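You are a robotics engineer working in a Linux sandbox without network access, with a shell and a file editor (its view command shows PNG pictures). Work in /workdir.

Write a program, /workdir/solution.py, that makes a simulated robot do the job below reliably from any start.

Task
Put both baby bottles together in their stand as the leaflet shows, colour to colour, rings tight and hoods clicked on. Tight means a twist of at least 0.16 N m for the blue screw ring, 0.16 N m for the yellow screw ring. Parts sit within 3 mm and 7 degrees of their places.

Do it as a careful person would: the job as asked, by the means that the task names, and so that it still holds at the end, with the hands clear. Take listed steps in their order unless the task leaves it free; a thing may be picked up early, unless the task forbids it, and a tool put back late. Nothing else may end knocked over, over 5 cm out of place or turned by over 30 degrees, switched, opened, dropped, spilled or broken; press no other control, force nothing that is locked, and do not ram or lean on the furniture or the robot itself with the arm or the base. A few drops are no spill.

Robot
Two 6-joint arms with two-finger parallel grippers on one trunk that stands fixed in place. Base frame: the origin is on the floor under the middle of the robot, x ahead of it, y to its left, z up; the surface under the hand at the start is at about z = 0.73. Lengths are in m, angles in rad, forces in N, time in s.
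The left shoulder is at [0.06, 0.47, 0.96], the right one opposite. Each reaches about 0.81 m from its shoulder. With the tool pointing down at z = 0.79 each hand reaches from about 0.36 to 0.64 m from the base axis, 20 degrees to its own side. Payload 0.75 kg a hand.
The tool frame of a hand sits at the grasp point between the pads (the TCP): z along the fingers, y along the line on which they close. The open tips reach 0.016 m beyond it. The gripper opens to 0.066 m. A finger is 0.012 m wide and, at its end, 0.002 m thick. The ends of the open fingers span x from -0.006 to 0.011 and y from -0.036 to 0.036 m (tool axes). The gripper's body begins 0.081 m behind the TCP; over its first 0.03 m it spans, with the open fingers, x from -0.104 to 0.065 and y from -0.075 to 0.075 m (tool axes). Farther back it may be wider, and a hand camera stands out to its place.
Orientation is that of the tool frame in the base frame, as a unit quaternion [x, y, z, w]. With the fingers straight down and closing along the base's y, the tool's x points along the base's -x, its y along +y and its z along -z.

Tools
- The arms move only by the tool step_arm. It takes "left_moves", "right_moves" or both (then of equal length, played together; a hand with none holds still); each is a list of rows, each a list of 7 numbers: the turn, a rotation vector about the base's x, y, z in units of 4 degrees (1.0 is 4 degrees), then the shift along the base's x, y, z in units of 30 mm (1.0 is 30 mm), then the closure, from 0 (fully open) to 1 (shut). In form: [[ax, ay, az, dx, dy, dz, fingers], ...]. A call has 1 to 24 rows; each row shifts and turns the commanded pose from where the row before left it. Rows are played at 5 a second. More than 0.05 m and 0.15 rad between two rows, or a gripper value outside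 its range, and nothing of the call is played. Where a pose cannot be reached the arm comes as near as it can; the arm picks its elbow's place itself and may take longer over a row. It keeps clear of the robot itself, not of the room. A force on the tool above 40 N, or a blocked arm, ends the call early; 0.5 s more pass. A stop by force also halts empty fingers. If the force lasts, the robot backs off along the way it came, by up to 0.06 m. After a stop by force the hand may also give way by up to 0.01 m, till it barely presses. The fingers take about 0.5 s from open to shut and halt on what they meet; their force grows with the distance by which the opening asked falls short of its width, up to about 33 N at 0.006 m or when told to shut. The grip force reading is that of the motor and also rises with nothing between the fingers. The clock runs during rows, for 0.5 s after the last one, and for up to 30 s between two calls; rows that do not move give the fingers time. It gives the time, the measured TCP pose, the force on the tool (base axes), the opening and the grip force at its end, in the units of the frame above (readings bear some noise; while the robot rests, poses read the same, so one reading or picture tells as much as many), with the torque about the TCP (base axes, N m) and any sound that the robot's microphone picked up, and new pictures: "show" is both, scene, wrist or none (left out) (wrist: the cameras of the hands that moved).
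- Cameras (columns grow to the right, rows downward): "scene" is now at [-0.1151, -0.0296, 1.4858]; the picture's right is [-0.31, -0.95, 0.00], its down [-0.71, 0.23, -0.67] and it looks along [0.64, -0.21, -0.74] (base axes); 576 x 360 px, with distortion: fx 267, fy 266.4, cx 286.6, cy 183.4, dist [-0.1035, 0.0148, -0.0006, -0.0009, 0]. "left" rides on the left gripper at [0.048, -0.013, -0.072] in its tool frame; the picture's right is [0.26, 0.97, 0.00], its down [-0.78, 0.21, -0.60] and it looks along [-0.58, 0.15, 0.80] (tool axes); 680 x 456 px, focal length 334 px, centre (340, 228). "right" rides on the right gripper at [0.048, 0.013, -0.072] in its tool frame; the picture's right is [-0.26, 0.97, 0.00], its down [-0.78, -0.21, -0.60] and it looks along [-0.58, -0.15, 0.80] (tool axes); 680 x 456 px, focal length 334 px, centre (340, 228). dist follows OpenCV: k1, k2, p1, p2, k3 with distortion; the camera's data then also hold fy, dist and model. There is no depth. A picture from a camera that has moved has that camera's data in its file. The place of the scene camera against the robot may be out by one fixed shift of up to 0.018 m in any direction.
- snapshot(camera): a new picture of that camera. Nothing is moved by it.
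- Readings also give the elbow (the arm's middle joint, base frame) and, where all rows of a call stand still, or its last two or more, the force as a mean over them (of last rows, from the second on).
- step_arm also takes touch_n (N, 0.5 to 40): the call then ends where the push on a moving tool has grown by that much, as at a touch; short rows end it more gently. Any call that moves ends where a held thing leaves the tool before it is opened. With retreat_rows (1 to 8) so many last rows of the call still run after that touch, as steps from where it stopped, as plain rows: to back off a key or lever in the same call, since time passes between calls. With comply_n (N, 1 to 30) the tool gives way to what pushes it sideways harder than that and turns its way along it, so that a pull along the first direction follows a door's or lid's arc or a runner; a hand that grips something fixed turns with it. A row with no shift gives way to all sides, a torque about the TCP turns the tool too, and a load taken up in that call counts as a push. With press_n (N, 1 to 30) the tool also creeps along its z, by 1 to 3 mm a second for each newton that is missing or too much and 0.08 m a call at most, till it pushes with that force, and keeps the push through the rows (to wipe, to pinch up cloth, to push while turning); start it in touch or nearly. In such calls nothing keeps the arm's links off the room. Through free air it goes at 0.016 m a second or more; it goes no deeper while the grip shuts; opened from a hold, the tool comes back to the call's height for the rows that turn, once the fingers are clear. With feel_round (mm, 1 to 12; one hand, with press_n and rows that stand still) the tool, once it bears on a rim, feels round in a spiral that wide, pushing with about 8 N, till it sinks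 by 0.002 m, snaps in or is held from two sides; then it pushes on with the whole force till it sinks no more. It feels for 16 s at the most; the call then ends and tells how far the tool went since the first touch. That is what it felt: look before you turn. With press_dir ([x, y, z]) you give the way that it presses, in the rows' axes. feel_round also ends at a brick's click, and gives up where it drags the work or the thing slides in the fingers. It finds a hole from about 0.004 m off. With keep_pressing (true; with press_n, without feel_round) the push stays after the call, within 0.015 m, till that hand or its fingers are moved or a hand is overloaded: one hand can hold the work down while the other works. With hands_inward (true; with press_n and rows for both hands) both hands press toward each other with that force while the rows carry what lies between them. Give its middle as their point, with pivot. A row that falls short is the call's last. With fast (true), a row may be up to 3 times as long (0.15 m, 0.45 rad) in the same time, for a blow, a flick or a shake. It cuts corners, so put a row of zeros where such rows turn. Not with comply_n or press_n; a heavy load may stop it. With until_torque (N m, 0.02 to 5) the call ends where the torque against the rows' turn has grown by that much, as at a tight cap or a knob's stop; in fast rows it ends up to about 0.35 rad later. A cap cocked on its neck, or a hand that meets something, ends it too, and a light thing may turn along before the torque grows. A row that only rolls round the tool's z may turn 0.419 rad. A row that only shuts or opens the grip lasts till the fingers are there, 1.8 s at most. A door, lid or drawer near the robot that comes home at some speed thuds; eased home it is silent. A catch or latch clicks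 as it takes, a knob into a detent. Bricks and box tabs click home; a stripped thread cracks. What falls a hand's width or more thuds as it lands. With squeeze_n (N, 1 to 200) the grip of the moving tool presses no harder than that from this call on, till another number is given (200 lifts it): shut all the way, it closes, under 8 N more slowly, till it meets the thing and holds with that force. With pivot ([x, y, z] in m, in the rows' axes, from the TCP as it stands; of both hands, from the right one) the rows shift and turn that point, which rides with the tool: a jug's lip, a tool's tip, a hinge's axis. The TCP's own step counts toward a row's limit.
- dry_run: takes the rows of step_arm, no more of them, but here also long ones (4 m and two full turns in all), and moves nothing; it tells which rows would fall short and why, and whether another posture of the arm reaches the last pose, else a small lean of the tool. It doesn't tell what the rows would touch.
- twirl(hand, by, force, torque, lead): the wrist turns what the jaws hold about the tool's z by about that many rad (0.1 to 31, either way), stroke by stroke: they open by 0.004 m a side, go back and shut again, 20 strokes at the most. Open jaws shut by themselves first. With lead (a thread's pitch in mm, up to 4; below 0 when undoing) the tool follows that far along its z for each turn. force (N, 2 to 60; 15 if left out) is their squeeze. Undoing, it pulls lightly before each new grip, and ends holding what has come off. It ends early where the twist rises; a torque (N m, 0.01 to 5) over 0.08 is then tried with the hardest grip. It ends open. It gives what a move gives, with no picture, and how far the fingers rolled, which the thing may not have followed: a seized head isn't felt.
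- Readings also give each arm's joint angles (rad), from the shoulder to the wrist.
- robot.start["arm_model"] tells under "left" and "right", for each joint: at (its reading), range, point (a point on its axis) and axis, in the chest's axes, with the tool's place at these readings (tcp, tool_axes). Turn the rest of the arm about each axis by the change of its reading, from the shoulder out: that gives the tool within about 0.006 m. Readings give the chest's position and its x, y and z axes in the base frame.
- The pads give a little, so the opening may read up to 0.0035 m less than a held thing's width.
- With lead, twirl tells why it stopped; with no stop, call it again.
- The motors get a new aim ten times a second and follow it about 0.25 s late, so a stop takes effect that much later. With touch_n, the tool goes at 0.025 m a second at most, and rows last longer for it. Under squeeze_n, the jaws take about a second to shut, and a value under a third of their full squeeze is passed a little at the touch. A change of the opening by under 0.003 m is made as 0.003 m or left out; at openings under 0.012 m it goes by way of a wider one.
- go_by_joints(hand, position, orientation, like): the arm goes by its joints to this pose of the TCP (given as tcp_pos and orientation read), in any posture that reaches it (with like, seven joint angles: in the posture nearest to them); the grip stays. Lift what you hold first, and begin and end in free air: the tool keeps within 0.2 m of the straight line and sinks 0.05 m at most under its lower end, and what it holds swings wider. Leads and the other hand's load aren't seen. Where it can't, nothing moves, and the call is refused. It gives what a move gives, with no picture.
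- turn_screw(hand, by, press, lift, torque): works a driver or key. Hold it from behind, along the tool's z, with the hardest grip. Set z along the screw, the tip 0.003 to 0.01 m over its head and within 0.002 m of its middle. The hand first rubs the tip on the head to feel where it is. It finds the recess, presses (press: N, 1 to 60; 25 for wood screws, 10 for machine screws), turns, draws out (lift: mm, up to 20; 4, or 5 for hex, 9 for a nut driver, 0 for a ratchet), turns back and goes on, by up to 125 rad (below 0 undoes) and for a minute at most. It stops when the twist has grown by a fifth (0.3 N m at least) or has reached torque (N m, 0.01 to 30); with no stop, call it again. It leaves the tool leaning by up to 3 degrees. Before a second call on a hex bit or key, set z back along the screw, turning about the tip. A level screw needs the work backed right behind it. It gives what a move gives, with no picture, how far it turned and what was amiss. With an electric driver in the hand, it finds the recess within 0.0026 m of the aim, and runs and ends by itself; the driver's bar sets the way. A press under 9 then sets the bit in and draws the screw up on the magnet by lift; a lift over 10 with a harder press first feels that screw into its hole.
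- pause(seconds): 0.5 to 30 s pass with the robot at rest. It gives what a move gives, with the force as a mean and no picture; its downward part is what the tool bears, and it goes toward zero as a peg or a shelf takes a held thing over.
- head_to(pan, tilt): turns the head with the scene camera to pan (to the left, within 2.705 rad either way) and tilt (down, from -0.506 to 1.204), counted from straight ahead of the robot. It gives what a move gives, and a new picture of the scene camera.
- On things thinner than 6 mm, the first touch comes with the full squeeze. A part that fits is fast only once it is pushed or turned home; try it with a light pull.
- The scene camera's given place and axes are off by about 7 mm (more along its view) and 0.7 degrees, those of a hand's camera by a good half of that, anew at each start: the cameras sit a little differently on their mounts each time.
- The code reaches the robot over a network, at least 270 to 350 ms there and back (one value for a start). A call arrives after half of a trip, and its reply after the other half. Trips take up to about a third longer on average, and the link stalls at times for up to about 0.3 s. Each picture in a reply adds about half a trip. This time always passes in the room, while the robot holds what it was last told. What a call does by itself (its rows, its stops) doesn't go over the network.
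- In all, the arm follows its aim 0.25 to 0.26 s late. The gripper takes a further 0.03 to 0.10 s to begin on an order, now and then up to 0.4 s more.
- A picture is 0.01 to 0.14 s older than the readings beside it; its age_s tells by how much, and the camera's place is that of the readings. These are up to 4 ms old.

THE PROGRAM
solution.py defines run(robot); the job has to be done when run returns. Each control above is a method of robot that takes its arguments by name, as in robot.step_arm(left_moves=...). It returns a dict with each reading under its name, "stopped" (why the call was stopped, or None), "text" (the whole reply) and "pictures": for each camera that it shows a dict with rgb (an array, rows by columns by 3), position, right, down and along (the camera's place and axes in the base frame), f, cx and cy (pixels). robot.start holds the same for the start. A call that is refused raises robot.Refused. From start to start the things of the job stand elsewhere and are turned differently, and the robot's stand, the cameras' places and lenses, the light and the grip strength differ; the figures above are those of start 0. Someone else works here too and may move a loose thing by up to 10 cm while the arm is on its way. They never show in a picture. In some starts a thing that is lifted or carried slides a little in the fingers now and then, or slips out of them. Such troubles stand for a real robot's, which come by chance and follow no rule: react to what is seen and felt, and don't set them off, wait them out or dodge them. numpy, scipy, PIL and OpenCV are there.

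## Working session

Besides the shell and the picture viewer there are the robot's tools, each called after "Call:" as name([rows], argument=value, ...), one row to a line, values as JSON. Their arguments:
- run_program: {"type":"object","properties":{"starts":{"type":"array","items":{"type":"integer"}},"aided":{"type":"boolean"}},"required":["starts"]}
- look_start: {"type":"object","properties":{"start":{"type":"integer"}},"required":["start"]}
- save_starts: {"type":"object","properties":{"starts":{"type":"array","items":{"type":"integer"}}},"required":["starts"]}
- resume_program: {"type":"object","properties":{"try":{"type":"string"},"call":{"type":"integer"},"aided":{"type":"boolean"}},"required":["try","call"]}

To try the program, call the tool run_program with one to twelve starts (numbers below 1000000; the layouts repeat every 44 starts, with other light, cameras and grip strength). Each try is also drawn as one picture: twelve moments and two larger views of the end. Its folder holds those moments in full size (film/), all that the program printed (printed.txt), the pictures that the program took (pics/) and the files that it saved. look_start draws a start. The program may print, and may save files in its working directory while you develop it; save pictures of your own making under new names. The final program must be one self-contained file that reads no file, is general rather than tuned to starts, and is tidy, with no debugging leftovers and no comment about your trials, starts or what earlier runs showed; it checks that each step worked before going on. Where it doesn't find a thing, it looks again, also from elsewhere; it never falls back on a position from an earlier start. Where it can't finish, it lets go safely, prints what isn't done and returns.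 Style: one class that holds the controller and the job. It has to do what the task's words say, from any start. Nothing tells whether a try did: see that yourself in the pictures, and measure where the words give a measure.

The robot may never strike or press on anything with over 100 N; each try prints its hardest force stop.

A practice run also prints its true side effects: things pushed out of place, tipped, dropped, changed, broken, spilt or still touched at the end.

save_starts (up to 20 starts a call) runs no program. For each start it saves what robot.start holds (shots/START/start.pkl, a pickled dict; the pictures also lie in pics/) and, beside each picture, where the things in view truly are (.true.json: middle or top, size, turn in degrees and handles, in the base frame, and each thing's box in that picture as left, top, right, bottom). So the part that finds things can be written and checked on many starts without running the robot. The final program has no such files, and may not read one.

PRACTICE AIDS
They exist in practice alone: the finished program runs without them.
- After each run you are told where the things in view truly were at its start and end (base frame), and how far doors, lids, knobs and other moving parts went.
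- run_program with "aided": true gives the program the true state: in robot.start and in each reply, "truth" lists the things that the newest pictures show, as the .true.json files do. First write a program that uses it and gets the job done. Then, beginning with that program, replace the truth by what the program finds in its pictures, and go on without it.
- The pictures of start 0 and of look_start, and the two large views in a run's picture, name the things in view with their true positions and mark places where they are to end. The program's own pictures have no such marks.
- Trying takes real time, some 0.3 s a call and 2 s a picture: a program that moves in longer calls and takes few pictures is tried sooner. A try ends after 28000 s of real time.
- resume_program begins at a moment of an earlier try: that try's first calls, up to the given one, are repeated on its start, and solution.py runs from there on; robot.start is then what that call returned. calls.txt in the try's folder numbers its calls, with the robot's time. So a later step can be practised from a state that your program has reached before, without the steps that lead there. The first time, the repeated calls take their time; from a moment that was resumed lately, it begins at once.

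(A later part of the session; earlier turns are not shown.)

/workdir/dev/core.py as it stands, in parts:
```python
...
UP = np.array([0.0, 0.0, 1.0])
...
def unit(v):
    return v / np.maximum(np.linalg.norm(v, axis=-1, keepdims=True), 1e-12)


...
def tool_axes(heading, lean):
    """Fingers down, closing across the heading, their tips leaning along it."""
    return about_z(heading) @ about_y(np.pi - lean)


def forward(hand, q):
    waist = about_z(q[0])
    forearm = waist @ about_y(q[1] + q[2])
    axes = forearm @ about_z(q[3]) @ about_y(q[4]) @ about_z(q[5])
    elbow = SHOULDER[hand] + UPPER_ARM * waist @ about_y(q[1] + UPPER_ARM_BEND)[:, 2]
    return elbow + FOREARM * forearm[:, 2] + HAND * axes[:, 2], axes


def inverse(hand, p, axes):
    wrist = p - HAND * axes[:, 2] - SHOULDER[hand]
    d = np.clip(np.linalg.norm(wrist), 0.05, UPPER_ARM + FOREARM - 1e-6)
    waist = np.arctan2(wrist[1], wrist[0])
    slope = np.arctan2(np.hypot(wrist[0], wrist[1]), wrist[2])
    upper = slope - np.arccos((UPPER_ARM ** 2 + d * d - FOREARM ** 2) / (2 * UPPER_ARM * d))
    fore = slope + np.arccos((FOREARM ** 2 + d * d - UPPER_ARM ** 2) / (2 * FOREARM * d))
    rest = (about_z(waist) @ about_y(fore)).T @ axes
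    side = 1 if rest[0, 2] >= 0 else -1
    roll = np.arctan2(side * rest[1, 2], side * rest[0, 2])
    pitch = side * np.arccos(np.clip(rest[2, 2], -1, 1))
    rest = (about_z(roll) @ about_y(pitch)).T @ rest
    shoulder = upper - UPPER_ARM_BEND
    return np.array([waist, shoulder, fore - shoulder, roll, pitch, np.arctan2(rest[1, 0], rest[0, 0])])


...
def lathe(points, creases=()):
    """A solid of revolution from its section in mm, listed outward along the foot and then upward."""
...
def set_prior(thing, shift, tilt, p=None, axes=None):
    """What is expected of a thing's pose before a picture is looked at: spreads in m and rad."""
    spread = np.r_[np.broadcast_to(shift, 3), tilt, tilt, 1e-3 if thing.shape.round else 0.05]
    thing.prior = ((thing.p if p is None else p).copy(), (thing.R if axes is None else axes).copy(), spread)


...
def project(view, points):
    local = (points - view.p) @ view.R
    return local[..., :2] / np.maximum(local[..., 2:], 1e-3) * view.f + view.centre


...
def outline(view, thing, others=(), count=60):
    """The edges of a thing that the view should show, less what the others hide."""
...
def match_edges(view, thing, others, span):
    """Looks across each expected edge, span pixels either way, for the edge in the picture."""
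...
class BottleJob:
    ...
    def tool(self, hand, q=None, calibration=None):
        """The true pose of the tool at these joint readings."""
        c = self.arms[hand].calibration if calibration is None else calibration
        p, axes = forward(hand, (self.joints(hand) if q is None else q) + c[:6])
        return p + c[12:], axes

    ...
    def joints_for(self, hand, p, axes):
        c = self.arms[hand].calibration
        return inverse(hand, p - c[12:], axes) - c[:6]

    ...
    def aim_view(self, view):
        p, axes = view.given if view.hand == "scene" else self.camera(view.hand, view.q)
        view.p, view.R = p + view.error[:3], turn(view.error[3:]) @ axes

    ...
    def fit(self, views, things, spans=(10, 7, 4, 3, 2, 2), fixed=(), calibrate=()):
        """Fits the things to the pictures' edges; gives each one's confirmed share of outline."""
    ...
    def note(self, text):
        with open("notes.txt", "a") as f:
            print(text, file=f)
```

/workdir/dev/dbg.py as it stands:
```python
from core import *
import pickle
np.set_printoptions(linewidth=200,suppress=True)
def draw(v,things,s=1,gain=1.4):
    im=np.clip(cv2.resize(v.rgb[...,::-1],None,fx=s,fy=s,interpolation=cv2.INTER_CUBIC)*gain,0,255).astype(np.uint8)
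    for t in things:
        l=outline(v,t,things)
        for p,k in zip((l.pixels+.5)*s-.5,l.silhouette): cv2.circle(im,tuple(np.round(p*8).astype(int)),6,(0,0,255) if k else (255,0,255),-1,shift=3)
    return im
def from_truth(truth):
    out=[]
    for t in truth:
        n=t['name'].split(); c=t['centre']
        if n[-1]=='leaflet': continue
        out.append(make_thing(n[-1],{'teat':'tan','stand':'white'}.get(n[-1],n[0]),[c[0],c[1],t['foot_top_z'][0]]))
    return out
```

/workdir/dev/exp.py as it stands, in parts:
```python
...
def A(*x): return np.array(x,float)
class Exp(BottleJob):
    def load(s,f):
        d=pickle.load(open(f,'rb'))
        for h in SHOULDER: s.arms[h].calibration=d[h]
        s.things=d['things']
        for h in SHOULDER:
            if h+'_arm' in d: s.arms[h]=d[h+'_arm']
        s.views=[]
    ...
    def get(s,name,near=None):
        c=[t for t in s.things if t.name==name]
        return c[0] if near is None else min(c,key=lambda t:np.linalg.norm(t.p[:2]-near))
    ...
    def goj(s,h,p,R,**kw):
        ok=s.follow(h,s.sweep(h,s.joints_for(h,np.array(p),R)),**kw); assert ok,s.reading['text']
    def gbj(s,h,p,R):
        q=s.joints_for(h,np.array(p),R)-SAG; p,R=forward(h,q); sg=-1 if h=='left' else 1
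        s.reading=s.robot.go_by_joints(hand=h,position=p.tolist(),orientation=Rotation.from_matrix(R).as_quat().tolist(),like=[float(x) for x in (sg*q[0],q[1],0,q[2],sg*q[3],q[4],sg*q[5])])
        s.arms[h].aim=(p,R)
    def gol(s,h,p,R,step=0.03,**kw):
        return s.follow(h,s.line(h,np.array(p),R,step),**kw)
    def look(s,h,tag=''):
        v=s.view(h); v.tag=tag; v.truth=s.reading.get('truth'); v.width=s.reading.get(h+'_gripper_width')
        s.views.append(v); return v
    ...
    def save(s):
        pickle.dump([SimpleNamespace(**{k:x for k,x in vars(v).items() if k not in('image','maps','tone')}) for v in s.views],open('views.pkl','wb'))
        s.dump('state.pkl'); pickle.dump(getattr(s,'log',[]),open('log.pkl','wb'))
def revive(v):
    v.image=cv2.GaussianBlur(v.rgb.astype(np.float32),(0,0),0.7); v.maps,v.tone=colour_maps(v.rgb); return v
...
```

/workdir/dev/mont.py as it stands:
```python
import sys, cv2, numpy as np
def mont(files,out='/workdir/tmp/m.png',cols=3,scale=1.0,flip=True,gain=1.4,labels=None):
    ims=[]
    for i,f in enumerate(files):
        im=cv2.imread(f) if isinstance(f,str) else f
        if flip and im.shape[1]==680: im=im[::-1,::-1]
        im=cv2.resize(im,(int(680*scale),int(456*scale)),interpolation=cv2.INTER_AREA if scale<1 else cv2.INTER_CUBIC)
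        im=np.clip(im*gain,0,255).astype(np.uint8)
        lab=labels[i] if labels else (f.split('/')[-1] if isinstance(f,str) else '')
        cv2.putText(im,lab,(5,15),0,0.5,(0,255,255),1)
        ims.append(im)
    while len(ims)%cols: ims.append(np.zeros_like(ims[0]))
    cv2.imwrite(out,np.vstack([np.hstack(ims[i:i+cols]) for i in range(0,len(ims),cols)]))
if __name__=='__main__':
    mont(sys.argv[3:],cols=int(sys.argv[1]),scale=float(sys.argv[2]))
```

```bash
cd /workdir; cat tmp/t5.py; python3 - <<'E'
import sys,pickle; sys.path.insert(0,'dev')
from exp import *
for r in ('015','019','024','028'):
    V=pickle.load(open(f'runs/{r}_start13/views.pkl','rb')); print(r,[(i,v.hand[0],v.tag,v.width) for i,v in enumerate(V)])
E
ls runs/012_start13 runs/010_start1; cat runs/024_start13/solution.py
```

```text
import sys; sys.path.insert(0,'dev')
from dbg import *; import time
from mont import mont
for run in sys.argv[1:]:
  L=pickle.load(open(f'runs/{run}/log.pkl','rb'))
  J=BottleJob(SimpleNamespace(start=L[0]))
  T={}
  for d in L:
    for t in d.get('truth',[]): T.setdefault((t['name'],round(t['centre'][0]*20),round(t['centre'][1]*20)),t)
  J.things=from_truth(T.values()); true=[t.p.copy() for t in J.things]
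  V=[]
  for d in L[1:]:
    for h,p in d['pictures'].items():
        if h!='scene' and h+'_tcp_pos' in d and sum(v.hand==h for v in V)<10: J.reading=d; V.append(J.view(h,p))
  for t in J.things: set_prior(t,[.02,.02,.0005],.003)
  t0=time.time()
  for span in (50,16):
    M=[match_blob(v,t,J.things,span) for v in V for t in J.things]
    for i in range(8): J.adjust(M,J.things,SHOULDER)
    for v in V: J.aim_view(v)
  q=J.fit(V,J.things,calibrate=SHOULDER)
  print(run,time.time()-t0,np.round(q,2))
  for h,a in J.arms.items():
    k=np.array([57.3]*6+[1000]*3+[57.3]*3+[1000]*3); print(h,np.round(a.calibration*k,1)); print('  +-',np.round(a.doubt*k,2))
  print(np.round([(t.p-p)*1000 for t,p in zip(J.things,true)],1).T); print('view err',np.round(np.std([v.error for v in V],0)*1000,2))
  pickle.dump({h:a.calibration for h,a in J.arms.items()}|{'things':J.things},open(f'tmp/cal_{run}.pkl','wb'))
runs/010_start1:
calls.txt
film
film.png
log.pkl
notes.txt
pics
printed.txt
solution.py

runs/012_start13:
calls.txt
film
film.png
log.pkl
notes.txt
pics
printed.txt
solution.py
import sys; sys.path.insert(0,'/workdir/dev')
from exp import *
def run(robot):
    J=Exp(robot); J.load('/workdir/runs/022_start13/state.pkl')
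    try: go(J)
    finally: J.save()
def go(J):
    h='right'
    b=J.get('yellow bottle'); p,R=J.tool(h); hd=J.radial(h,b.p)
    c=A(.3968,-.119,.866); R=tool_axes(hd,0); a=-1.5
    def pose(a,dz): return J.joints_for(h,c+UP*dz,about_z(a)@R)
    for dz in (-.006,-.016,-.024,-.03):
        J.follow(h,[pose(a+(.5-a)*(i+1)/24,.01) for i in range(24)]); a=.5
        J.settle(h,c,about_z(a)@R); J.say(h,'back'); tr(J)
        J.grip(h,1,squeeze_n=200); J.say(h,'grip')
        J.follow(h,[pose(a,dz*i/4) for i in range(1,5)]); J.say(h,'press')
        while a>-.4:
            J.follow(h,[pose(a-.05*(i+1),dz) for i in range(5)],rest=3); a-=.25; J.say(h,'turn')
        tr(J)
        J.follow(h,[pose(a,dz*i/4) for i in (3,2,1,0)]); J.grip(h,0); tr(J)
    J.gol(h,c+UP*.07,R); J.look(h,'tight'); J.look('left','tight')
    t=J.get('yellow hood'); rel=J.pick(h,t,0.022,20,0.93)
    goal=A(.3968,-.119,.849+.0138); p=goal-R@rel[0]; gap=.045
    J.goj(h,p+UP*.07,R); J.inhand(h,t,rel)
    J.settle(h,p+UP*gap,R,rel[0]); J.say(h,'over'); J.look(h,'over'); J.look('left','over'); J.truth('yellow bottle hood')
    J.gol(h,p+UP*.016,R,.003); J.grip(h,1,squeeze_n=200)
    for d in np.arange(.012,-0.031,-0.004):
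        J.follow(h,[J.joints_for(h,p+UP*(d+.002),R),J.joints_for(h,p+UP*d,R)]); J.say(h,f'lower {d:.3f} {(J.tool(h)[0][2]-p[2])*1000:.1f}')
        if J.reading[h+'_ft_force'][2]>30 or 'click' in J.reading['text']: break
    J.look(h,'seated'); J.look('left','seated'); J.truth('yellow bottle hood')
    J.gol(h,p,R,.005); J.grip(h,0); J.gol(h,p+UP*.07,R,.015); J.look(h,'done'); J.look('left','done'); J.truth('yellow bottle hood','yellow screw ring')Traceback (most recent call last):
  File "<stdin>", line 4, in <module>
AttributeError: 'types.SimpleNamespace' object has no attribute 'width'
```

```bash
cd /workdir; python3 - <<'E'
import sys,pickle; sys.path.insert(0,'dev')
from exp import *
for r in ('015','019','024','028'):
    V=pickle.load(open(f'runs/{r}_start13/views.pkl','rb')); print(r,[(i,v.hand[0],v.tag) for i,v in enumerate(V)])
E
```

```text
015 [(0, 'r', 'above'), (1, 'r', 'at'), (2, 'l', 'at'), (3, 'r', 'grip'), (4, 'r', 'held'), (5, 'r', 'over'), (6, 'l', 'over'), (7, 'r', 'seated'), (8, 'l', 'seated'), (9, 'r', 'left alone'), (10, 'l', 'left alone'), (11, 'r', 'above'), (12, 'r', 'at'), (13, 'l', 'at'), (14, 'r', 'grip'), (15, 'r', 'held'), (16, 'r', 'over'), (17, 'l', 'over'), (18, 'r', 'seated'), (19, 'l', 'seated'), (20, 'r', 'left alone'), (21, 'l', 'left alone')]
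019 [(0, 'r', 'above'), (1, 'r', 'at'), (2, 'r', 'grip'), (3, 'r', 'held'), (4, 'r', 'over'), (5, 'l', 'over'), (6, 'r', 'seated'), (7, 'l', 'seated'), (8, 'r', 'left alone'), (9, 'l', 'left alone'), (10, 'r', 'above'), (11, 'r', 'at'), (12, 'r', 'grip'), (13, 'r', 'held'), (14, 'r', 'over'), (15, 'l', 'over'), (16, 'r', 'seated'), (17, 'l', 'seated'), (18, 'r', 'left alone'), (19, 'l', 'left alone'), (20, 'r', 'above'), (21, 'r', 'at'), (22, 'r', 'grip'), (23, 'r', 'held'), (24, 'r', 'over'), (25, 'l', 'over'), (26, 'r', 'seated'), (27, 'l', 'seated')]
024 [(0, 'r', 'tight'), (1, 'l', 'tight'), (2, 'r', 'above'), (3, 'r', 'at'), (4, 'r', 'grip'), (5, 'r', 'held'), (6, 'r', 'over'), (7, 'l', 'over'), (8, 'r', 'seated'), (9, 'l', 'seated'), (10, 'r', 'done'), (11, 'l', 'done')]
028 [(0, 'r', 'open'), (1, 'r', 'grip'), (2, 'r', 'press'), (3, 'r', 'end'), (4, 'r', 'grip'), (5, 'r', 'press'), (6, 'r', 'end'), (7, 'r', 'grip'), (8, 'r', 'press'), (9, 'r', 'end')]
```

```bash
cd /workdir; cat > tmp/s1.py <<'E'
import sys; sys.path.insert(0,'dev')
from exp import *; from dbg import draw
J=Exp(SimpleNamespace(start=pickle.load(open('shots/13/start.pkl','rb')))); J.load('tmp/cal_012_start13.pkl')
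base=J.things
def crop(v,t,s=3,ov=True):
    l=outline(v,t,[t]); lo,hi=l.pixels.min(0),l.pixels.max(0); c=(lo+hi)/2; r=max((hi-lo).max()/2*1.15,20); s=640/(2*r)
    M=np.array([[s,0,-(c[0]-r)*s],[0,s,-(c[1]-r)*s]])
    im=np.clip(cv2.warpAffine(v.rgb[...,::-1],M,(640,640),flags=cv2.INTER_CUBIC)*1.5,0,255).astype(np.uint8)
    if ov:
      for p,k in zip(l.pixels@M[:,:2].T+M[:,2],l.silhouette): cv2.circle(im,tuple(np.round(p*8).astype(int)),9,(0,0,255) if k else (255,0,255),-1,shift=3)
    return im[::-1,::-1]
if __name__=='__main__':
  ims=[]
  for run,idx,name,near in (('019',(10,11),'tan teat',(.49,-.09)),('019',(20,21),'yellow ring',None),('024',(2,3),'yellow hood',None)):
    V=pickle.load(open(f'runs/{run}_start13/views.pkl','rb')); V=[revive(V[i]) for i in idx]
    if name=='tan teat':
        c=[t for t in base if t.name==name]; t=min(c,key=lambda t:np.linalg.norm(t.p[:2]-V[0].p[:2]))
    else: t=J.get(name)
    set_prior(t,[.005,.005,.0003],.002); print(J.fit(V,[t]),t.p,[v.error*1000 for v in V])
    ims.append(np.vstack([crop(v,t) for v in V]))
  cv2.imwrite('tmp/a.png',np.hstack(ims))
E
python3 tmp/s1.py
```

```text
[np.float64(0.8188405797101449)] [ 0.29991958 -0.07377298  0.74047939] [array([ 0.02102473, -0.22511102, -0.04532569, -0.18769598, -0.16846933, -0.10410244]), array([-0.02179423,  0.22626084,  0.39940823,  0.32160369, -0.40252356,  0.10984545])]
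[np.float64(0.7)] [ 0.26998188 -0.16662611  0.73977572] [array([ 0.05135552, -0.13610491, -0.23880819, -0.28676302,  0.06918974, -0.07922122]), array([-0.0516522 ,  0.13670041,  0.10290851,  0.14312008,  0.08295629,  0.08624769])]
[np.float64(0.6949152542372882)] [ 0.38328745 -0.34201829  0.74040491] [array([-0.08773966, -0.39403938, -0.00690117, -0.58617465,  0.10979482, -0.25831585]), array([ 0.08530543,  0.39518385, -0.11376273,  0.18149693, -0.11936009,  0.2406817 ])]
```

View /workdir/tmp/a.png

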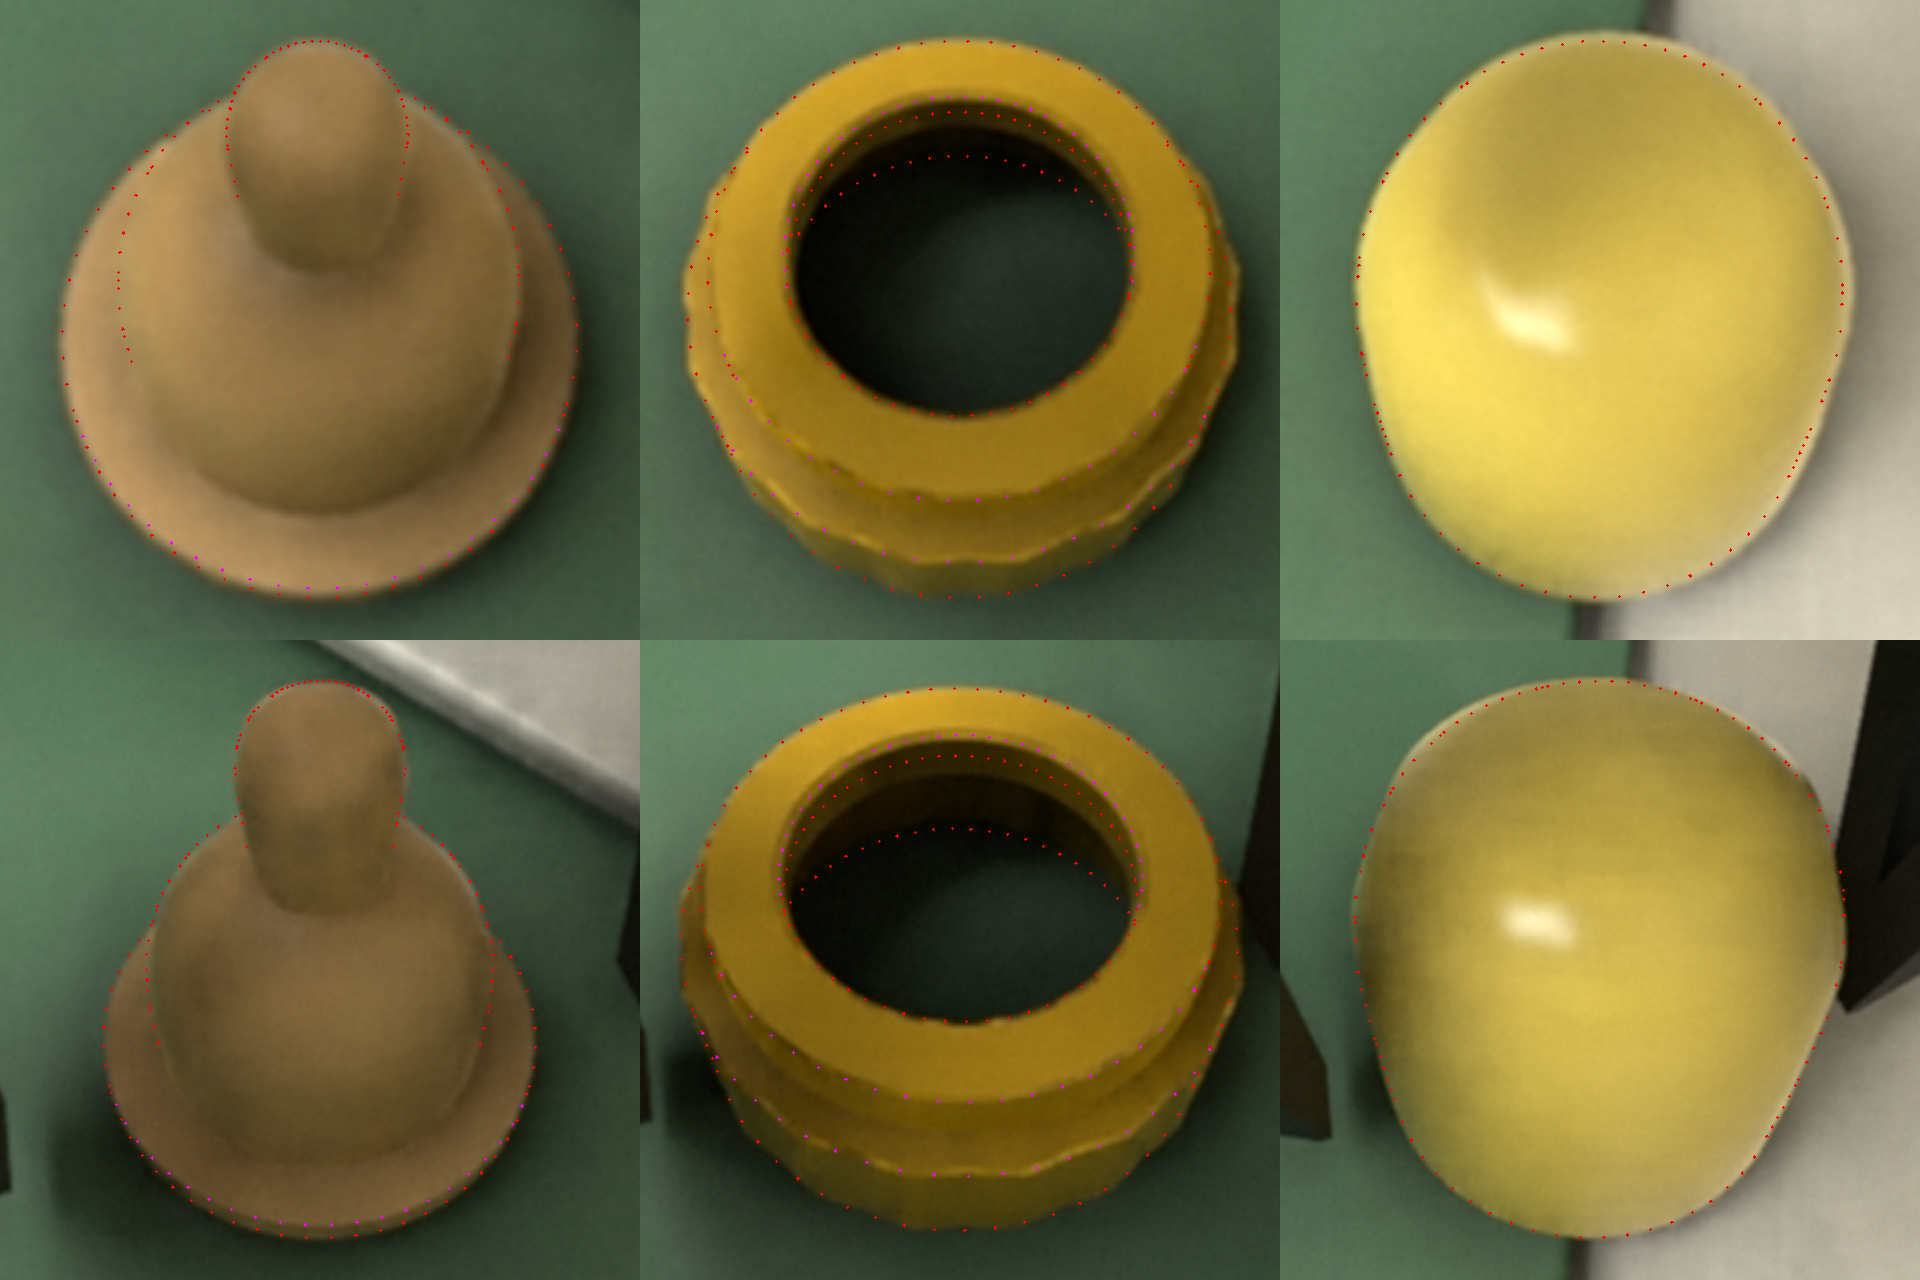

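```bash
cd /workdir; cat > solution.py <<'E'
import sys; sys.path.insert(0,'/workdir/dev')
from exp import *
def run(robot):
    J=Exp(robot); J.load('/workdir/tmp/cal_012_start13.pkl')
    try: go(J)
    finally: J.save()
def go(J):
    J.goj('right',[.30,-.45,1.05],tool_axes(0,0))
    def series(h,t,poses,tag):
        c=t.p+UP*t.shape.height/2
        for hd,lean,d in poses:
            R=tool_axes(hd,lean); p=c-R[:,2]*d
            q=J.joints_for(h,p,R); J.note(f'{tag} {hd} {lean} {np.round(q,2)}')
            p0,R0=J.tool(h)
            if p0[2]<.9: J.gol(h,A(*p0[:2],.93),R0)
            J.gbj(h,A(*p[:2],.95),R); J.gol(h,p,R,rest=2); J.look(h,tag)
        p0,R0=J.tool(h); J.gol(h,A(*p0[:2],.97),R0)
    series('left',J.get('blue hood'),[(-.7,0,.055),(-.1,.4,.055),(0,.75,.055),(0,1.0,.055),(-1.57,1.0,.055),(-1.57,.6,.055),(-2.2,.3,.055)],'blue hood')
    series('left',J.get('tan teat',A(.3,-.07)),[(-1.1,0,.055),(-1.57,.4,.05),(-1.57,.7,.05),(-1.4,.9,.05),(-.6,.5,.05),(-2.2,.3,.05)],'tan teat')
    J.gbj('left',[.30,.40,1.05],tool_axes(0,0))
    series('right',J.get('yellow ring'),[(.9,0,.04),(1.57,.4,.04),(1.3,.7,.05),(1.2,.9,.05),(.2,.3,.04),(2.2,.3,.04)],'yellow ring')
E
```

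```text
(no output)
```

Call:
run_program(starts=[13], aided=true)

```text
start 13: the program ran to its end; ended at 150 s after 78 calls; force stops 0; side effects: none; picture: runs/029_start13/film.png
truly, at the start (base frame, m): blue baby bottle middle [0.5, 0.098, 0.796], turned 70.0 degrees; bottle teat middle [0.304, -0.075, 0.764], turned 80.0 degrees; yellow baby bottle middle [0.455, -0.256, 0.796], turned -105.0 degrees; bottle teat middle [0.495, -0.089, 0.764], turned -43.0 degrees; blue screw ring middle [0.308, -0.265, 0.75], turned 42.0 degrees; blue bottle hood middle [0.38, 0.167, 0.764], turned 90.0 degrees; yellow screw ring middle [0.274, -0.168, 0.75], turned 61.0 degrees; yellow bottle hood middle [0.386, -0.344, 0.764], turned -92.0 degrees; bottle stand middle [0.4, -0.065, 0.759], turned -90.0 degrees; green draining board middle [0.37, -0.065, 0.735], turned -90.0 degrees
truly, at the end (base frame, m): blue baby bottle middle [0.5, 0.098, 0.796], turned 70.0 degrees; bottle teat middle [0.304, -0.075, 0.764], turned 80.0 degrees; yellow baby bottle middle [0.455, -0.256, 0.796], turned -105.0 degrees; bottle teat middle [0.495, -0.089, 0.764], turned -43.0 degrees; blue screw ring middle [0.308, -0.265, 0.75], turned 42.0 degrees; blue bottle hood middle [0.38, 0.167, 0.764], turned 90.0 degrees; yellow screw ring middle [0.274, -0.168, 0.75], turned 61.0 degrees; yellow bottle hood middle [0.386, -0.344, 0.764], turned -92.0 degrees; green draining board middle [0.37, -0.065, 0.735], turned -90.0 degrees; bottle stand middle [0.4, -0.065, 0.759], turned -90.0 degrees
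```

```bash
cd /workdir; cat > tmp/s2.py <<'E'
import sys; sys.path.insert(0,'dev'); sys.path.insert(0,'tmp')
from s1 import *
V=[revive(v) for v in pickle.load(open('runs/029_start13/views.pkl','rb'))]
rows=[]
for name,near in (('blue hood',None),('tan teat',A(.3,-.07)),('yellow ring',None)):
    t=J.get(name,near); W=[v for v in V if v.tag==name]
    set_prior(t,[.005,.005,.0003],.002); print(J.fit(W,[t]),t.p,np.round([v.error*1000 for v in W],1))
    rows.append(np.hstack([cv2.resize(crop(v,t),(480,480),interpolation=cv2.INTER_AREA) for v in W[1:5]]))
cv2.imwrite('tmp/a.png',np.vstack(rows))
E
python3 tmp/s2.py
```

```text
[np.float64(0.8408408408408409)] [0.37465988 0.16910673 0.74098804] [[ 0.5  0.  -0.5  0.  -0.7  0.1]
 [ 0.3  0.  -0.  -0.  -0.4  0. ]
 [ 0.2  0.3  0.5  0.2 -0.9  0.3]
 [-0.  -0.1 -0.  -0.   0.  -0.1]
 [-0.5 -0.2 -0.2  0.1  0.3 -0.8]
 [-0.2 -0.1 -0.3  0.3  0.2 -0.2]
 [-0.3  0.  -0.5  0.3  0.2 -0.3]]
[np.float64(0.7490952955367913)] [ 0.29960305 -0.07310072  0.74113012] [[-0.2  0.6 -0.1  0.6  0.1  0.1]
 [ 0.  -0.4 -0.1 -0.5 -0.1 -0. ]
 [ 0.3 -0.3 -0.  -0.3 -0.1  0.3]
 [-0.  -0.  -0.   0.   0.  -0. ]
 [ 0.3  0.   0.2 -0.2 -0.5  0.2]
 [-0.4  0.1 -0.2  0.   0.5 -0.3]]
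[np.float64(0.4600262123197903)] [ 0.27059416 -0.16668241  0.73935264] [[ 0.6 -0.1 -0.2 -0.2 -0.6 -0.2]
 [-0.1  0.1 -0.  -0.1  0.1  0.1]
 [-0.1  0.1  0.3  0.5 -0.2  0.1]
 [-0.2  0.1  0.1  0.2  0.1  0.3]
 [ 0.4 -0.2  0.2 -0.2 -0.4 -0.2]
 [-0.6  0.  -0.1 -0.1  0.6  0.5]]
```

View /workdir/tmp/a.png

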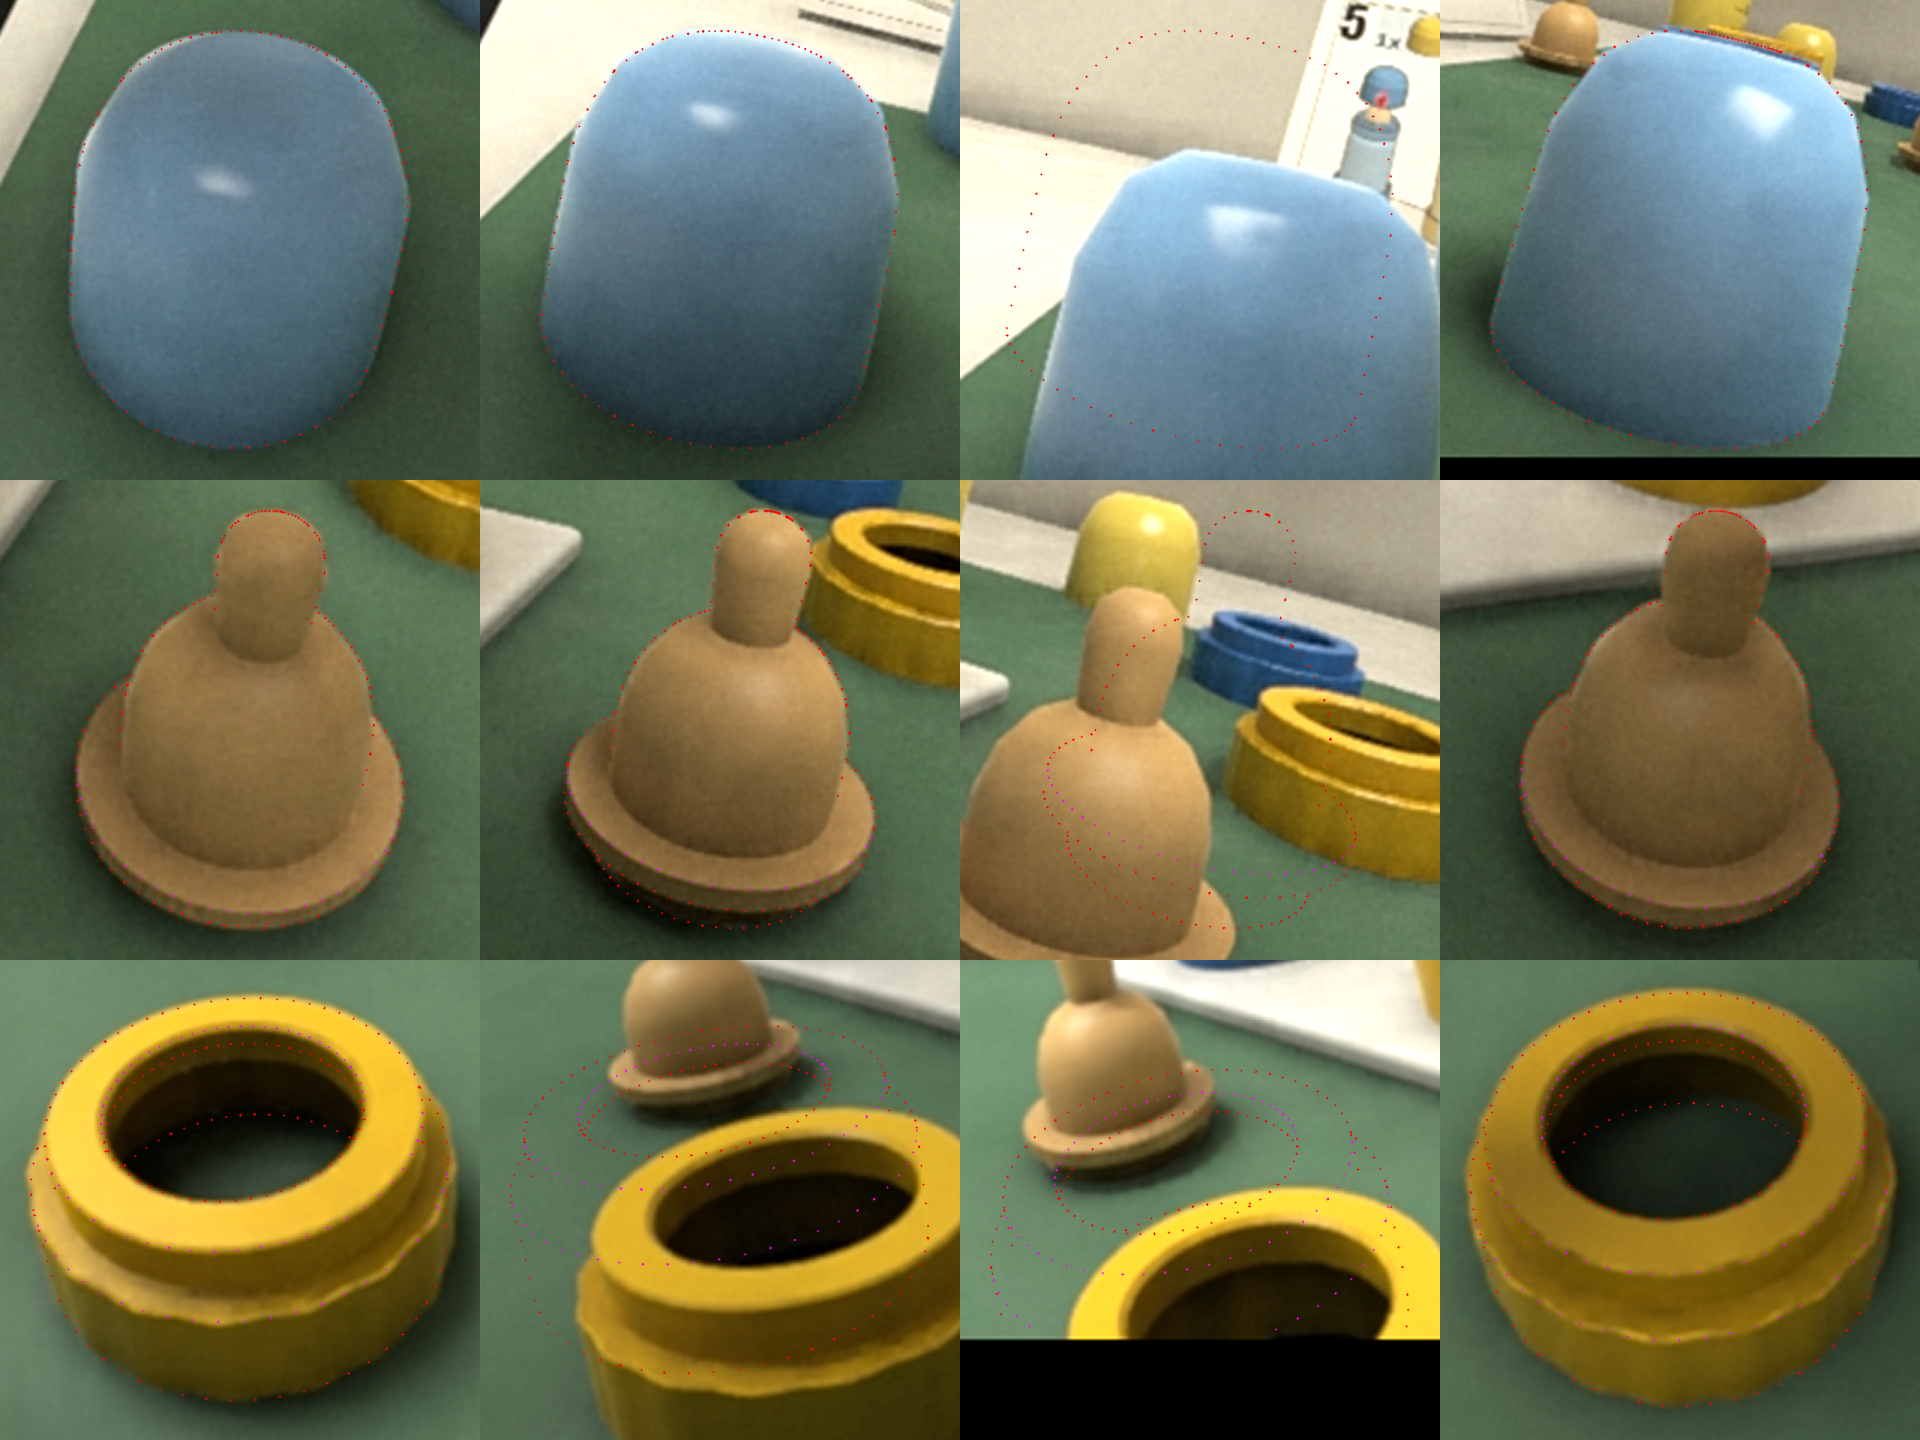

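```bash
cd /workdir; cat runs/029_start13/notes.txt; python3 - <<'E'
import sys,pickle; sys.path.insert(0,'dev')
from exp import *
L=pickle.load(open('runs/029_start13/log.pkl','rb')); V=pickle.load(open('runs/029_start13/views.pkl','rb'))
R=[(h,d) for h,ok,aim,d in L if 'pictures' in d['text'] or 'picture' in d['text']]
k=0
for h,ok,aim,d in L:
    q=inverse(h,np.array(d[h+'_tcp_pos']),Rotation.from_quat(d[h+'_orientation']).as_matrix())
    if k<len(V) and V[k].hand==h and np.abs(q-V[k].q).max()<.01: print(V[k].tag,np.round(V[k].q,2),d[h+'_joint angles']); k+=1
print(pickle.load(open('shots/13/start.pkl','rb'))['arm_model']['left'])
E
```

```text
blue hood -0.7 0 [-0.77  0.49  1.71  0.01  0.9  -0.1 ]
blue hood -0.1 0.4 [-0.94  0.36  2.04  0.6   0.51 -1.34]
blue hood 0 0.75 [-1.14  0.43  2.17  1.37  0.64 -2.34]
blue hood 0 1.0 [-1.26  0.56  2.21 -1.5  -0.97  0.41]
blue hood -1.57 1.0 [-0.28  0.57  2.18  1.58 -0.98 -0.5 ]
blue hood -1.57 0.6 [-0.47  0.4   2.1  -1.03  0.59  1.93]
blue hood -2.2 0.3 [-0.6   0.51  1.74 -0.36  0.91  1.8 ]
tan teat -1.1 0 [-1.16  1.11  0.53  0.01  1.47 -0.09]
tan teat -1.57 0.4 [-1.09  0.74  1.35 -0.27  0.68  0.64]
tan teat -1.57 0.7 [-1.02  0.66  1.65 -1.04  0.36  1.43]
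tan teat -1.4 0.9 [-1.05  0.65  1.86  0.91 -0.4  -0.67]
tan teat -0.6 0.5 [-1.29  0.73  1.41  0.52  0.63 -1.06]
tan teat -2.2 0.3 [-1.05  0.92  0.96 -0.29  1.12  1.23]
yellow ring 0.9 0 [ 0.99  0.39  2.02 -0.05  0.69  0.07]
yellow ring 1.57 0.4 [ 0.81  0.3   2.32  0.82  0.32 -1.58]
yellow ring 1.3 0.7 [ 0.76  0.29  2.58 -0.86 -0.52  0.3 ]
yellow ring 1.2 0.9 [ 0.75  0.44  2.7  -0.51 -0.93 -0.  ]
yellow ring 0.2 0.3 [ 1.15  0.32  2.21 -0.59  0.45  1.39]
yellow ring 2.2 0.3 [ 0.8   0.38  2.1   0.44  0.64 -1.81]
blue hood [-0.78  0.49  1.71  0.01  0.91 -0.1 ] [0.777, 0.49, 0.0, 1.703, -0.007, 0.909, 0.098]
blue hood [-0.94  0.35  2.04  0.61  0.5  -1.35] [0.939, 0.354, 0.0, 2.039, -0.602, 0.503, 1.344]
blue hood [-1.14  0.43  2.17  1.37  0.65 -2.34] [1.141, 0.426, 0.0, 2.164, -1.361, 0.649, 2.332]
blue hood [-1.25  0.55  2.22 -1.49 -0.96  0.41] [1.25, 0.553, 0.0, 2.224, -1.644, 0.956, 2.724]
blue hood [-0.28  0.57  2.18 -1.56  0.97  2.63] [0.283, 0.567, 0.0, 2.182, 1.557, 0.974, -2.628]
blue hood [-0.47  0.39  2.09 -1.01  0.59  1.92] [0.468, 0.389, 0.0, 2.089, 1.009, 0.588, -1.915]
blue hood [-0.59  0.5   1.73 -0.36  0.92  1.8 ] [0.592, 0.501, 0.0, 1.728, 0.361, 0.916, -1.798]
tan teat [-1.16  1.11  0.52  0.01  1.47 -0.08] [1.161, 1.114, 0.0, 0.52, -0.01, 1.473, 0.084]
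tan teat [-1.09  0.73  1.35 -0.27  0.69  0.64] [1.089, 0.735, 0.0, 1.346, 0.272, 0.688, -0.637]
tan teat [-1.02  0.66  1.66 -1.04  0.36  1.43] [1.023, 0.66, 0.0, 1.653, 1.037, 0.363, -1.422]
tan teat [-1.04  0.65  1.86  0.92 -0.39 -0.68] [1.042, 0.648, 0.0, 1.855, 2.217, 0.386, -2.457]
tan teat [-1.29  0.73  1.4   0.52  0.64 -1.06] [1.286, 0.728, 0.0, 1.401, -0.513, 0.641, 1.058]
tan teat [-1.05  0.93  0.94 -0.28  1.13  1.23] [1.052, 0.93, 0.0, 0.941, 0.283, 1.127, -1.225]
yellow ring [ 0.99  0.39  2.02 -0.06  0.7   0.08] [0.991, 0.387, 0.0, 2.016, -0.054, 0.7, 0.079]
yellow ring [ 0.82  0.28  2.32  0.81  0.32 -1.55] [0.815, 0.284, 0.0, 2.313, 0.799, 0.325, -1.546]
yellow ring [ 0.76  0.28  2.58 -0.83 -0.52  0.28] [0.761, 0.284, 0.0, 2.58, 2.302, 0.517, -2.857]
yellow ring [ 0.75  0.19  2.72 -0.62 -0.74  0.15] [0.754, 0.192, 0.0, 2.716, 2.512, 0.733, -2.988]
yellow ring [ 1.15  0.32  2.2  -0.58  0.46  1.38] [1.145, 0.319, 0.0, 2.199, -0.571, 0.459, 1.372]
yellow ring [ 0.8   0.38  2.1   0.44  0.63 -1.8 ] [0.801, 0.377, 0.0, 2.098, 0.436, 0.628, -1.798]
{'at': [1.10985, 0.69883, 0.0, 0.51714, 0.00087, 1.94971, 1.10444], 'range': [[-3.05433, 3.05433], [-1.81514, 1.22173], [0.0, 0.0], [0.03491, 3.10669], [-3.05433, 3.05433], [-1.8326, 2.19911], [-3.05433, 3.05433]], 'point': [[0.06, 0.47, -0.0481], [0.06, 0.47, 0.0], [0.06, 0.47, 0.0], [0.1661, 0.2563, 0.1914], [0.2495, 0.0883, 0.2608], [0.2913, 0.0043, 0.2956], [0.2901, 0.0066, 0.1908]], 'axis': [[0.0, 0.0, -1.0], [0.8956, 0.4448, 0.0], [0.0, 0.0, 0.0], [0.8956, 0.4448, 0.0], [-0.4171, 0.8399, -0.3474], [0.8958, 0.4445, -0.0008], [0.0115, -0.0213, 0.9997]], 'slides': [False, False, False, False, False, False, False], 'tcp': [0.289, 0.0086, 0.0959], 'tool_axes': [[-0.9999, 0.0047, 0.0108], [0.0049, 0.9998, 0.0213], [-0.0107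, 0.0213, -0.9997]]}
```

```bash
cd /workdir; python3 - <<'E'
s=open('dev/core.py').read()
s=s.replace('''    side = 1 if rest[0, 2] >= 0 else -1
    roll = np.arctan2(side * rest[1, 2], side * rest[0, 2])
    pitch = side * np.arccos(np.clip(rest[2, 2], -1, 1))
''','''    roll, pitch = np.arctan2(rest[1, 2], rest[0, 2]), np.arccos(np.clip(rest[2, 2], -1, 1))
''')
open('dev/core.py','w').write(s)
E
cat > tmp/s3.py <<'E'
import sys; sys.path.insert(0,'dev'); sys.path.insert(0,'tmp')
from s1 import *
V=[revive(v) for v in pickle.load(open('runs/029_start13/views.pkl','rb'))]
for v in V:
    v.q=inverse(v.hand,*forward(v.hand,v.q)); v.error[:]=0; J.aim_view(v)
P={'blue hood':([(0,0),(26.5,0),(24,33),(20,43.5),(13,48),(0,48)],()),
 'tan teat':([(0,0),(17,0),(17,6.5),(21.5,6.5),(21.5,9.5),(15.8,9.5),(15.3,19),(13,26.5),(9,31.5),(5.5,33.5),(6.2,43),(5.5,46.5),(3.2,48.6),(0,49.3)],(4,)),
 'yellow ring':([(22,15.5),(22,0),(27,0),(27,13.8),(23.8,13.8),(23.8,21),(16.7,21),(16.7,15.5),(22,15.5)],(3,5,6))}
rows=[]
for name,near in (('blue hood',None),('tan teat',A(.3,-.07)),('yellow ring',None)):
    t=J.get(name,near); W=[v for v in V if v.tag==name]
    pts=np.array(P[name][0],float); p0=pts.copy(); t.p[2]=.7403
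    for it in range(6):
        t.shape=lathe(pts,P[name][1]); t.pieces=[(t.shape,t.colour,np.zeros(3))]
        set_prior(t,[.005,.005,.0002],.001,p=A(*t.p[:2],.7403)); q=J.fit(W,[t],spans=(10,5,3,2) if it==0 else (3,2))
        rowsA=[];b=[]
        for v in W:
            m=match_edges(v,t,J.things,3)
            w=m.points@t.R.T+t.p; depth=(w-v.p)@v.R[:,2]
            miss=((m.pixels-project(v,w))*m.normals).sum(1)
            for x,ww,n,e in zip(m.points,w,m.normals,miss):
                rz=A(np.hypot(*x[:2]),x[2])*1000; d=np.diff(pts,axis=0); s=np.clip(((rz-pts[:-1])*d).sum(1)/(d*d).sum(1),0,1)
                i=np.argmin(np.linalg.norm(pts[:-1]+s[:,None]*d-rz,axis=1))
                g=[(project(v,ww+u*.001)-project(v,ww))@n for u in (t.R@unit(A(*x[:2],0)),t.R[:,2])]
                r=np.zeros(pts.shape); r[i]=(1-s[i])*A(*g); r[i+1]=s[i]*A(*g)
                k=1/np.sqrt(1+(e/.7)**2); rowsA.append(r.ravel()*k); b.append(e*k)
        Am=np.array(rowsA); b=np.array(b); lam=np.full(pts.shape,8.); lam[p0==0]=1e6
        dx=np.linalg.solve(Am.T@Am+np.diag(lam.ravel()),Am.T@b); pts+=dx.reshape(-1,2)
        if name=='yellow ring': pts[-1]=pts[0]
        print(name,np.round(q,2),round(b.std(),3),np.round(t.p*1000,1))
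    print([tuple(float(y) for y in x) for x in np.round(pts,1)]); print(np.round([v.error*1000 for v in W],1))
    rows.append(np.hstack([cv2.resize(crop(v,t),(480,480),interpolation=cv2.INTER_AREA) for v in W[1:5]]))
cv2.imwrite('tmp/a.png',np.vstack(rows))
E
python3 tmp/s3.py
```

```text
blue hood [0.67] 0.465 [374.5 168.8 740.3]
blue hood [0.72] 0.456 [374.6 168.9 740.3]
blue hood [0.75] 0.439 [374.7 168.8 740.3]
blue hood [0.8] 0.415 [374.8 168.8 740.3]
blue hood [0.82] 0.412 [374.9 168.8 740.3]
blue hood [0.9] 0.402 [374.9 168.8 740.3]
[(-0.0, 0.0), (26.6, 0.0), (25.6, 31.4), (20.8, 42.4), (13.2, 47.7), (-0.0, 48.0)]
[[ 0.6 -0.2 -0.3 -0.3 -0.8  0.1]
 [ 0.2 -0.2  0.  -0.3 -0.2 -0.3]
 [-0.1  0.   0.4  0.  -0.5  0.1]
 [-0.2  0.1  0.2  0.1 -0.3  0.2]
 [-0.3  0.1 -0.  -0.1  0.1 -0.4]
 [-0.   0.2 -0.1  0.3  0.  -0. ]
 [-0.1 -0.  -0.2  0.1 -0.1 -0. ]]
tan teat [0.81] 0.423 [299.6 -73.2 740.9]
tan teat [0.87] 0.365 [299.6 -73.2 740.9]
tan teat [0.9] 0.338 [299.7 -73.3 740.9]
tan teat [0.9] 0.315 [299.7 -73.3 740.8]
tan teat [0.89] 0.308 [299.7 -73.3 740.8]
tan teat [0.9] 0.298 [299.7 -73.4 740.8]
[(0.0, -0.0), (17.1, 0.0), (17.0, 6.5), (21.3, 6.0), (21.5, 9.2), (15.8, 9.5), (15.9, 19.8), (14.1, 25.9), (10.4, 30.6), (5.5, 33.2), (6.4, 43.3), (5.4, 46.9), (2.9, 49.0), (0.0, 49.3)]
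[[-0.1  0.3 -0.2  0.5  0.2  0. ]
 [ 0.1 -0.4 -0.2 -0.3 -0.1  0. ]
 [ 0.3 -0.  -0.  -0.  -0.2  0.4]
 [-0.2  0.3 -0.3  0.6  0.2 -0.2]
 [ 0.2 -0.1  0.  -0.2 -0.2  0. ]
 [-0.3 -0.1 -0.4  0.1  0.2 -0.2]]
yellow ring [0.78] 0.486 [ 270.8 -167.   740.1]
yellow ring [0.86] 0.426 [ 271.  -166.9  740. ]
yellow ring [0.89] 0.388 [ 271.  -166.9  739.9]
yellow ring [0.9] 0.375 [ 271.1 -166.9  740. ]
yellow ring [0.9] 0.368 [ 271.1 -166.9  740. ]
yellow ring [0.89] 0.366 [ 271.1 -166.9  740. ]
[(22.0, 15.5), (23.0, 0.0), (27.0, 0.0), (27.4, 14.1), (23.5, 13.8), (23.7, 21.2), (16.5, 20.5), (16.7, 15.3), (22.0, 15.5)]
[[ 0.8 -0.1  0.2 -0.1 -1.2 -0.3]
 [ 0.1  0.1  0.2  0.3 -0.2 -0.1]
 [-0.6  0.1 -0.  -0.1  0.8  0.8]
 [-0.9  0.4 -0.1  0.3  1.1  1.3]
 [ 0.9 -0.4  0.2 -0.4 -0.9 -0.3]
 [-0.2 -0.1  0.3  0.2  0.5  0.3]]
```

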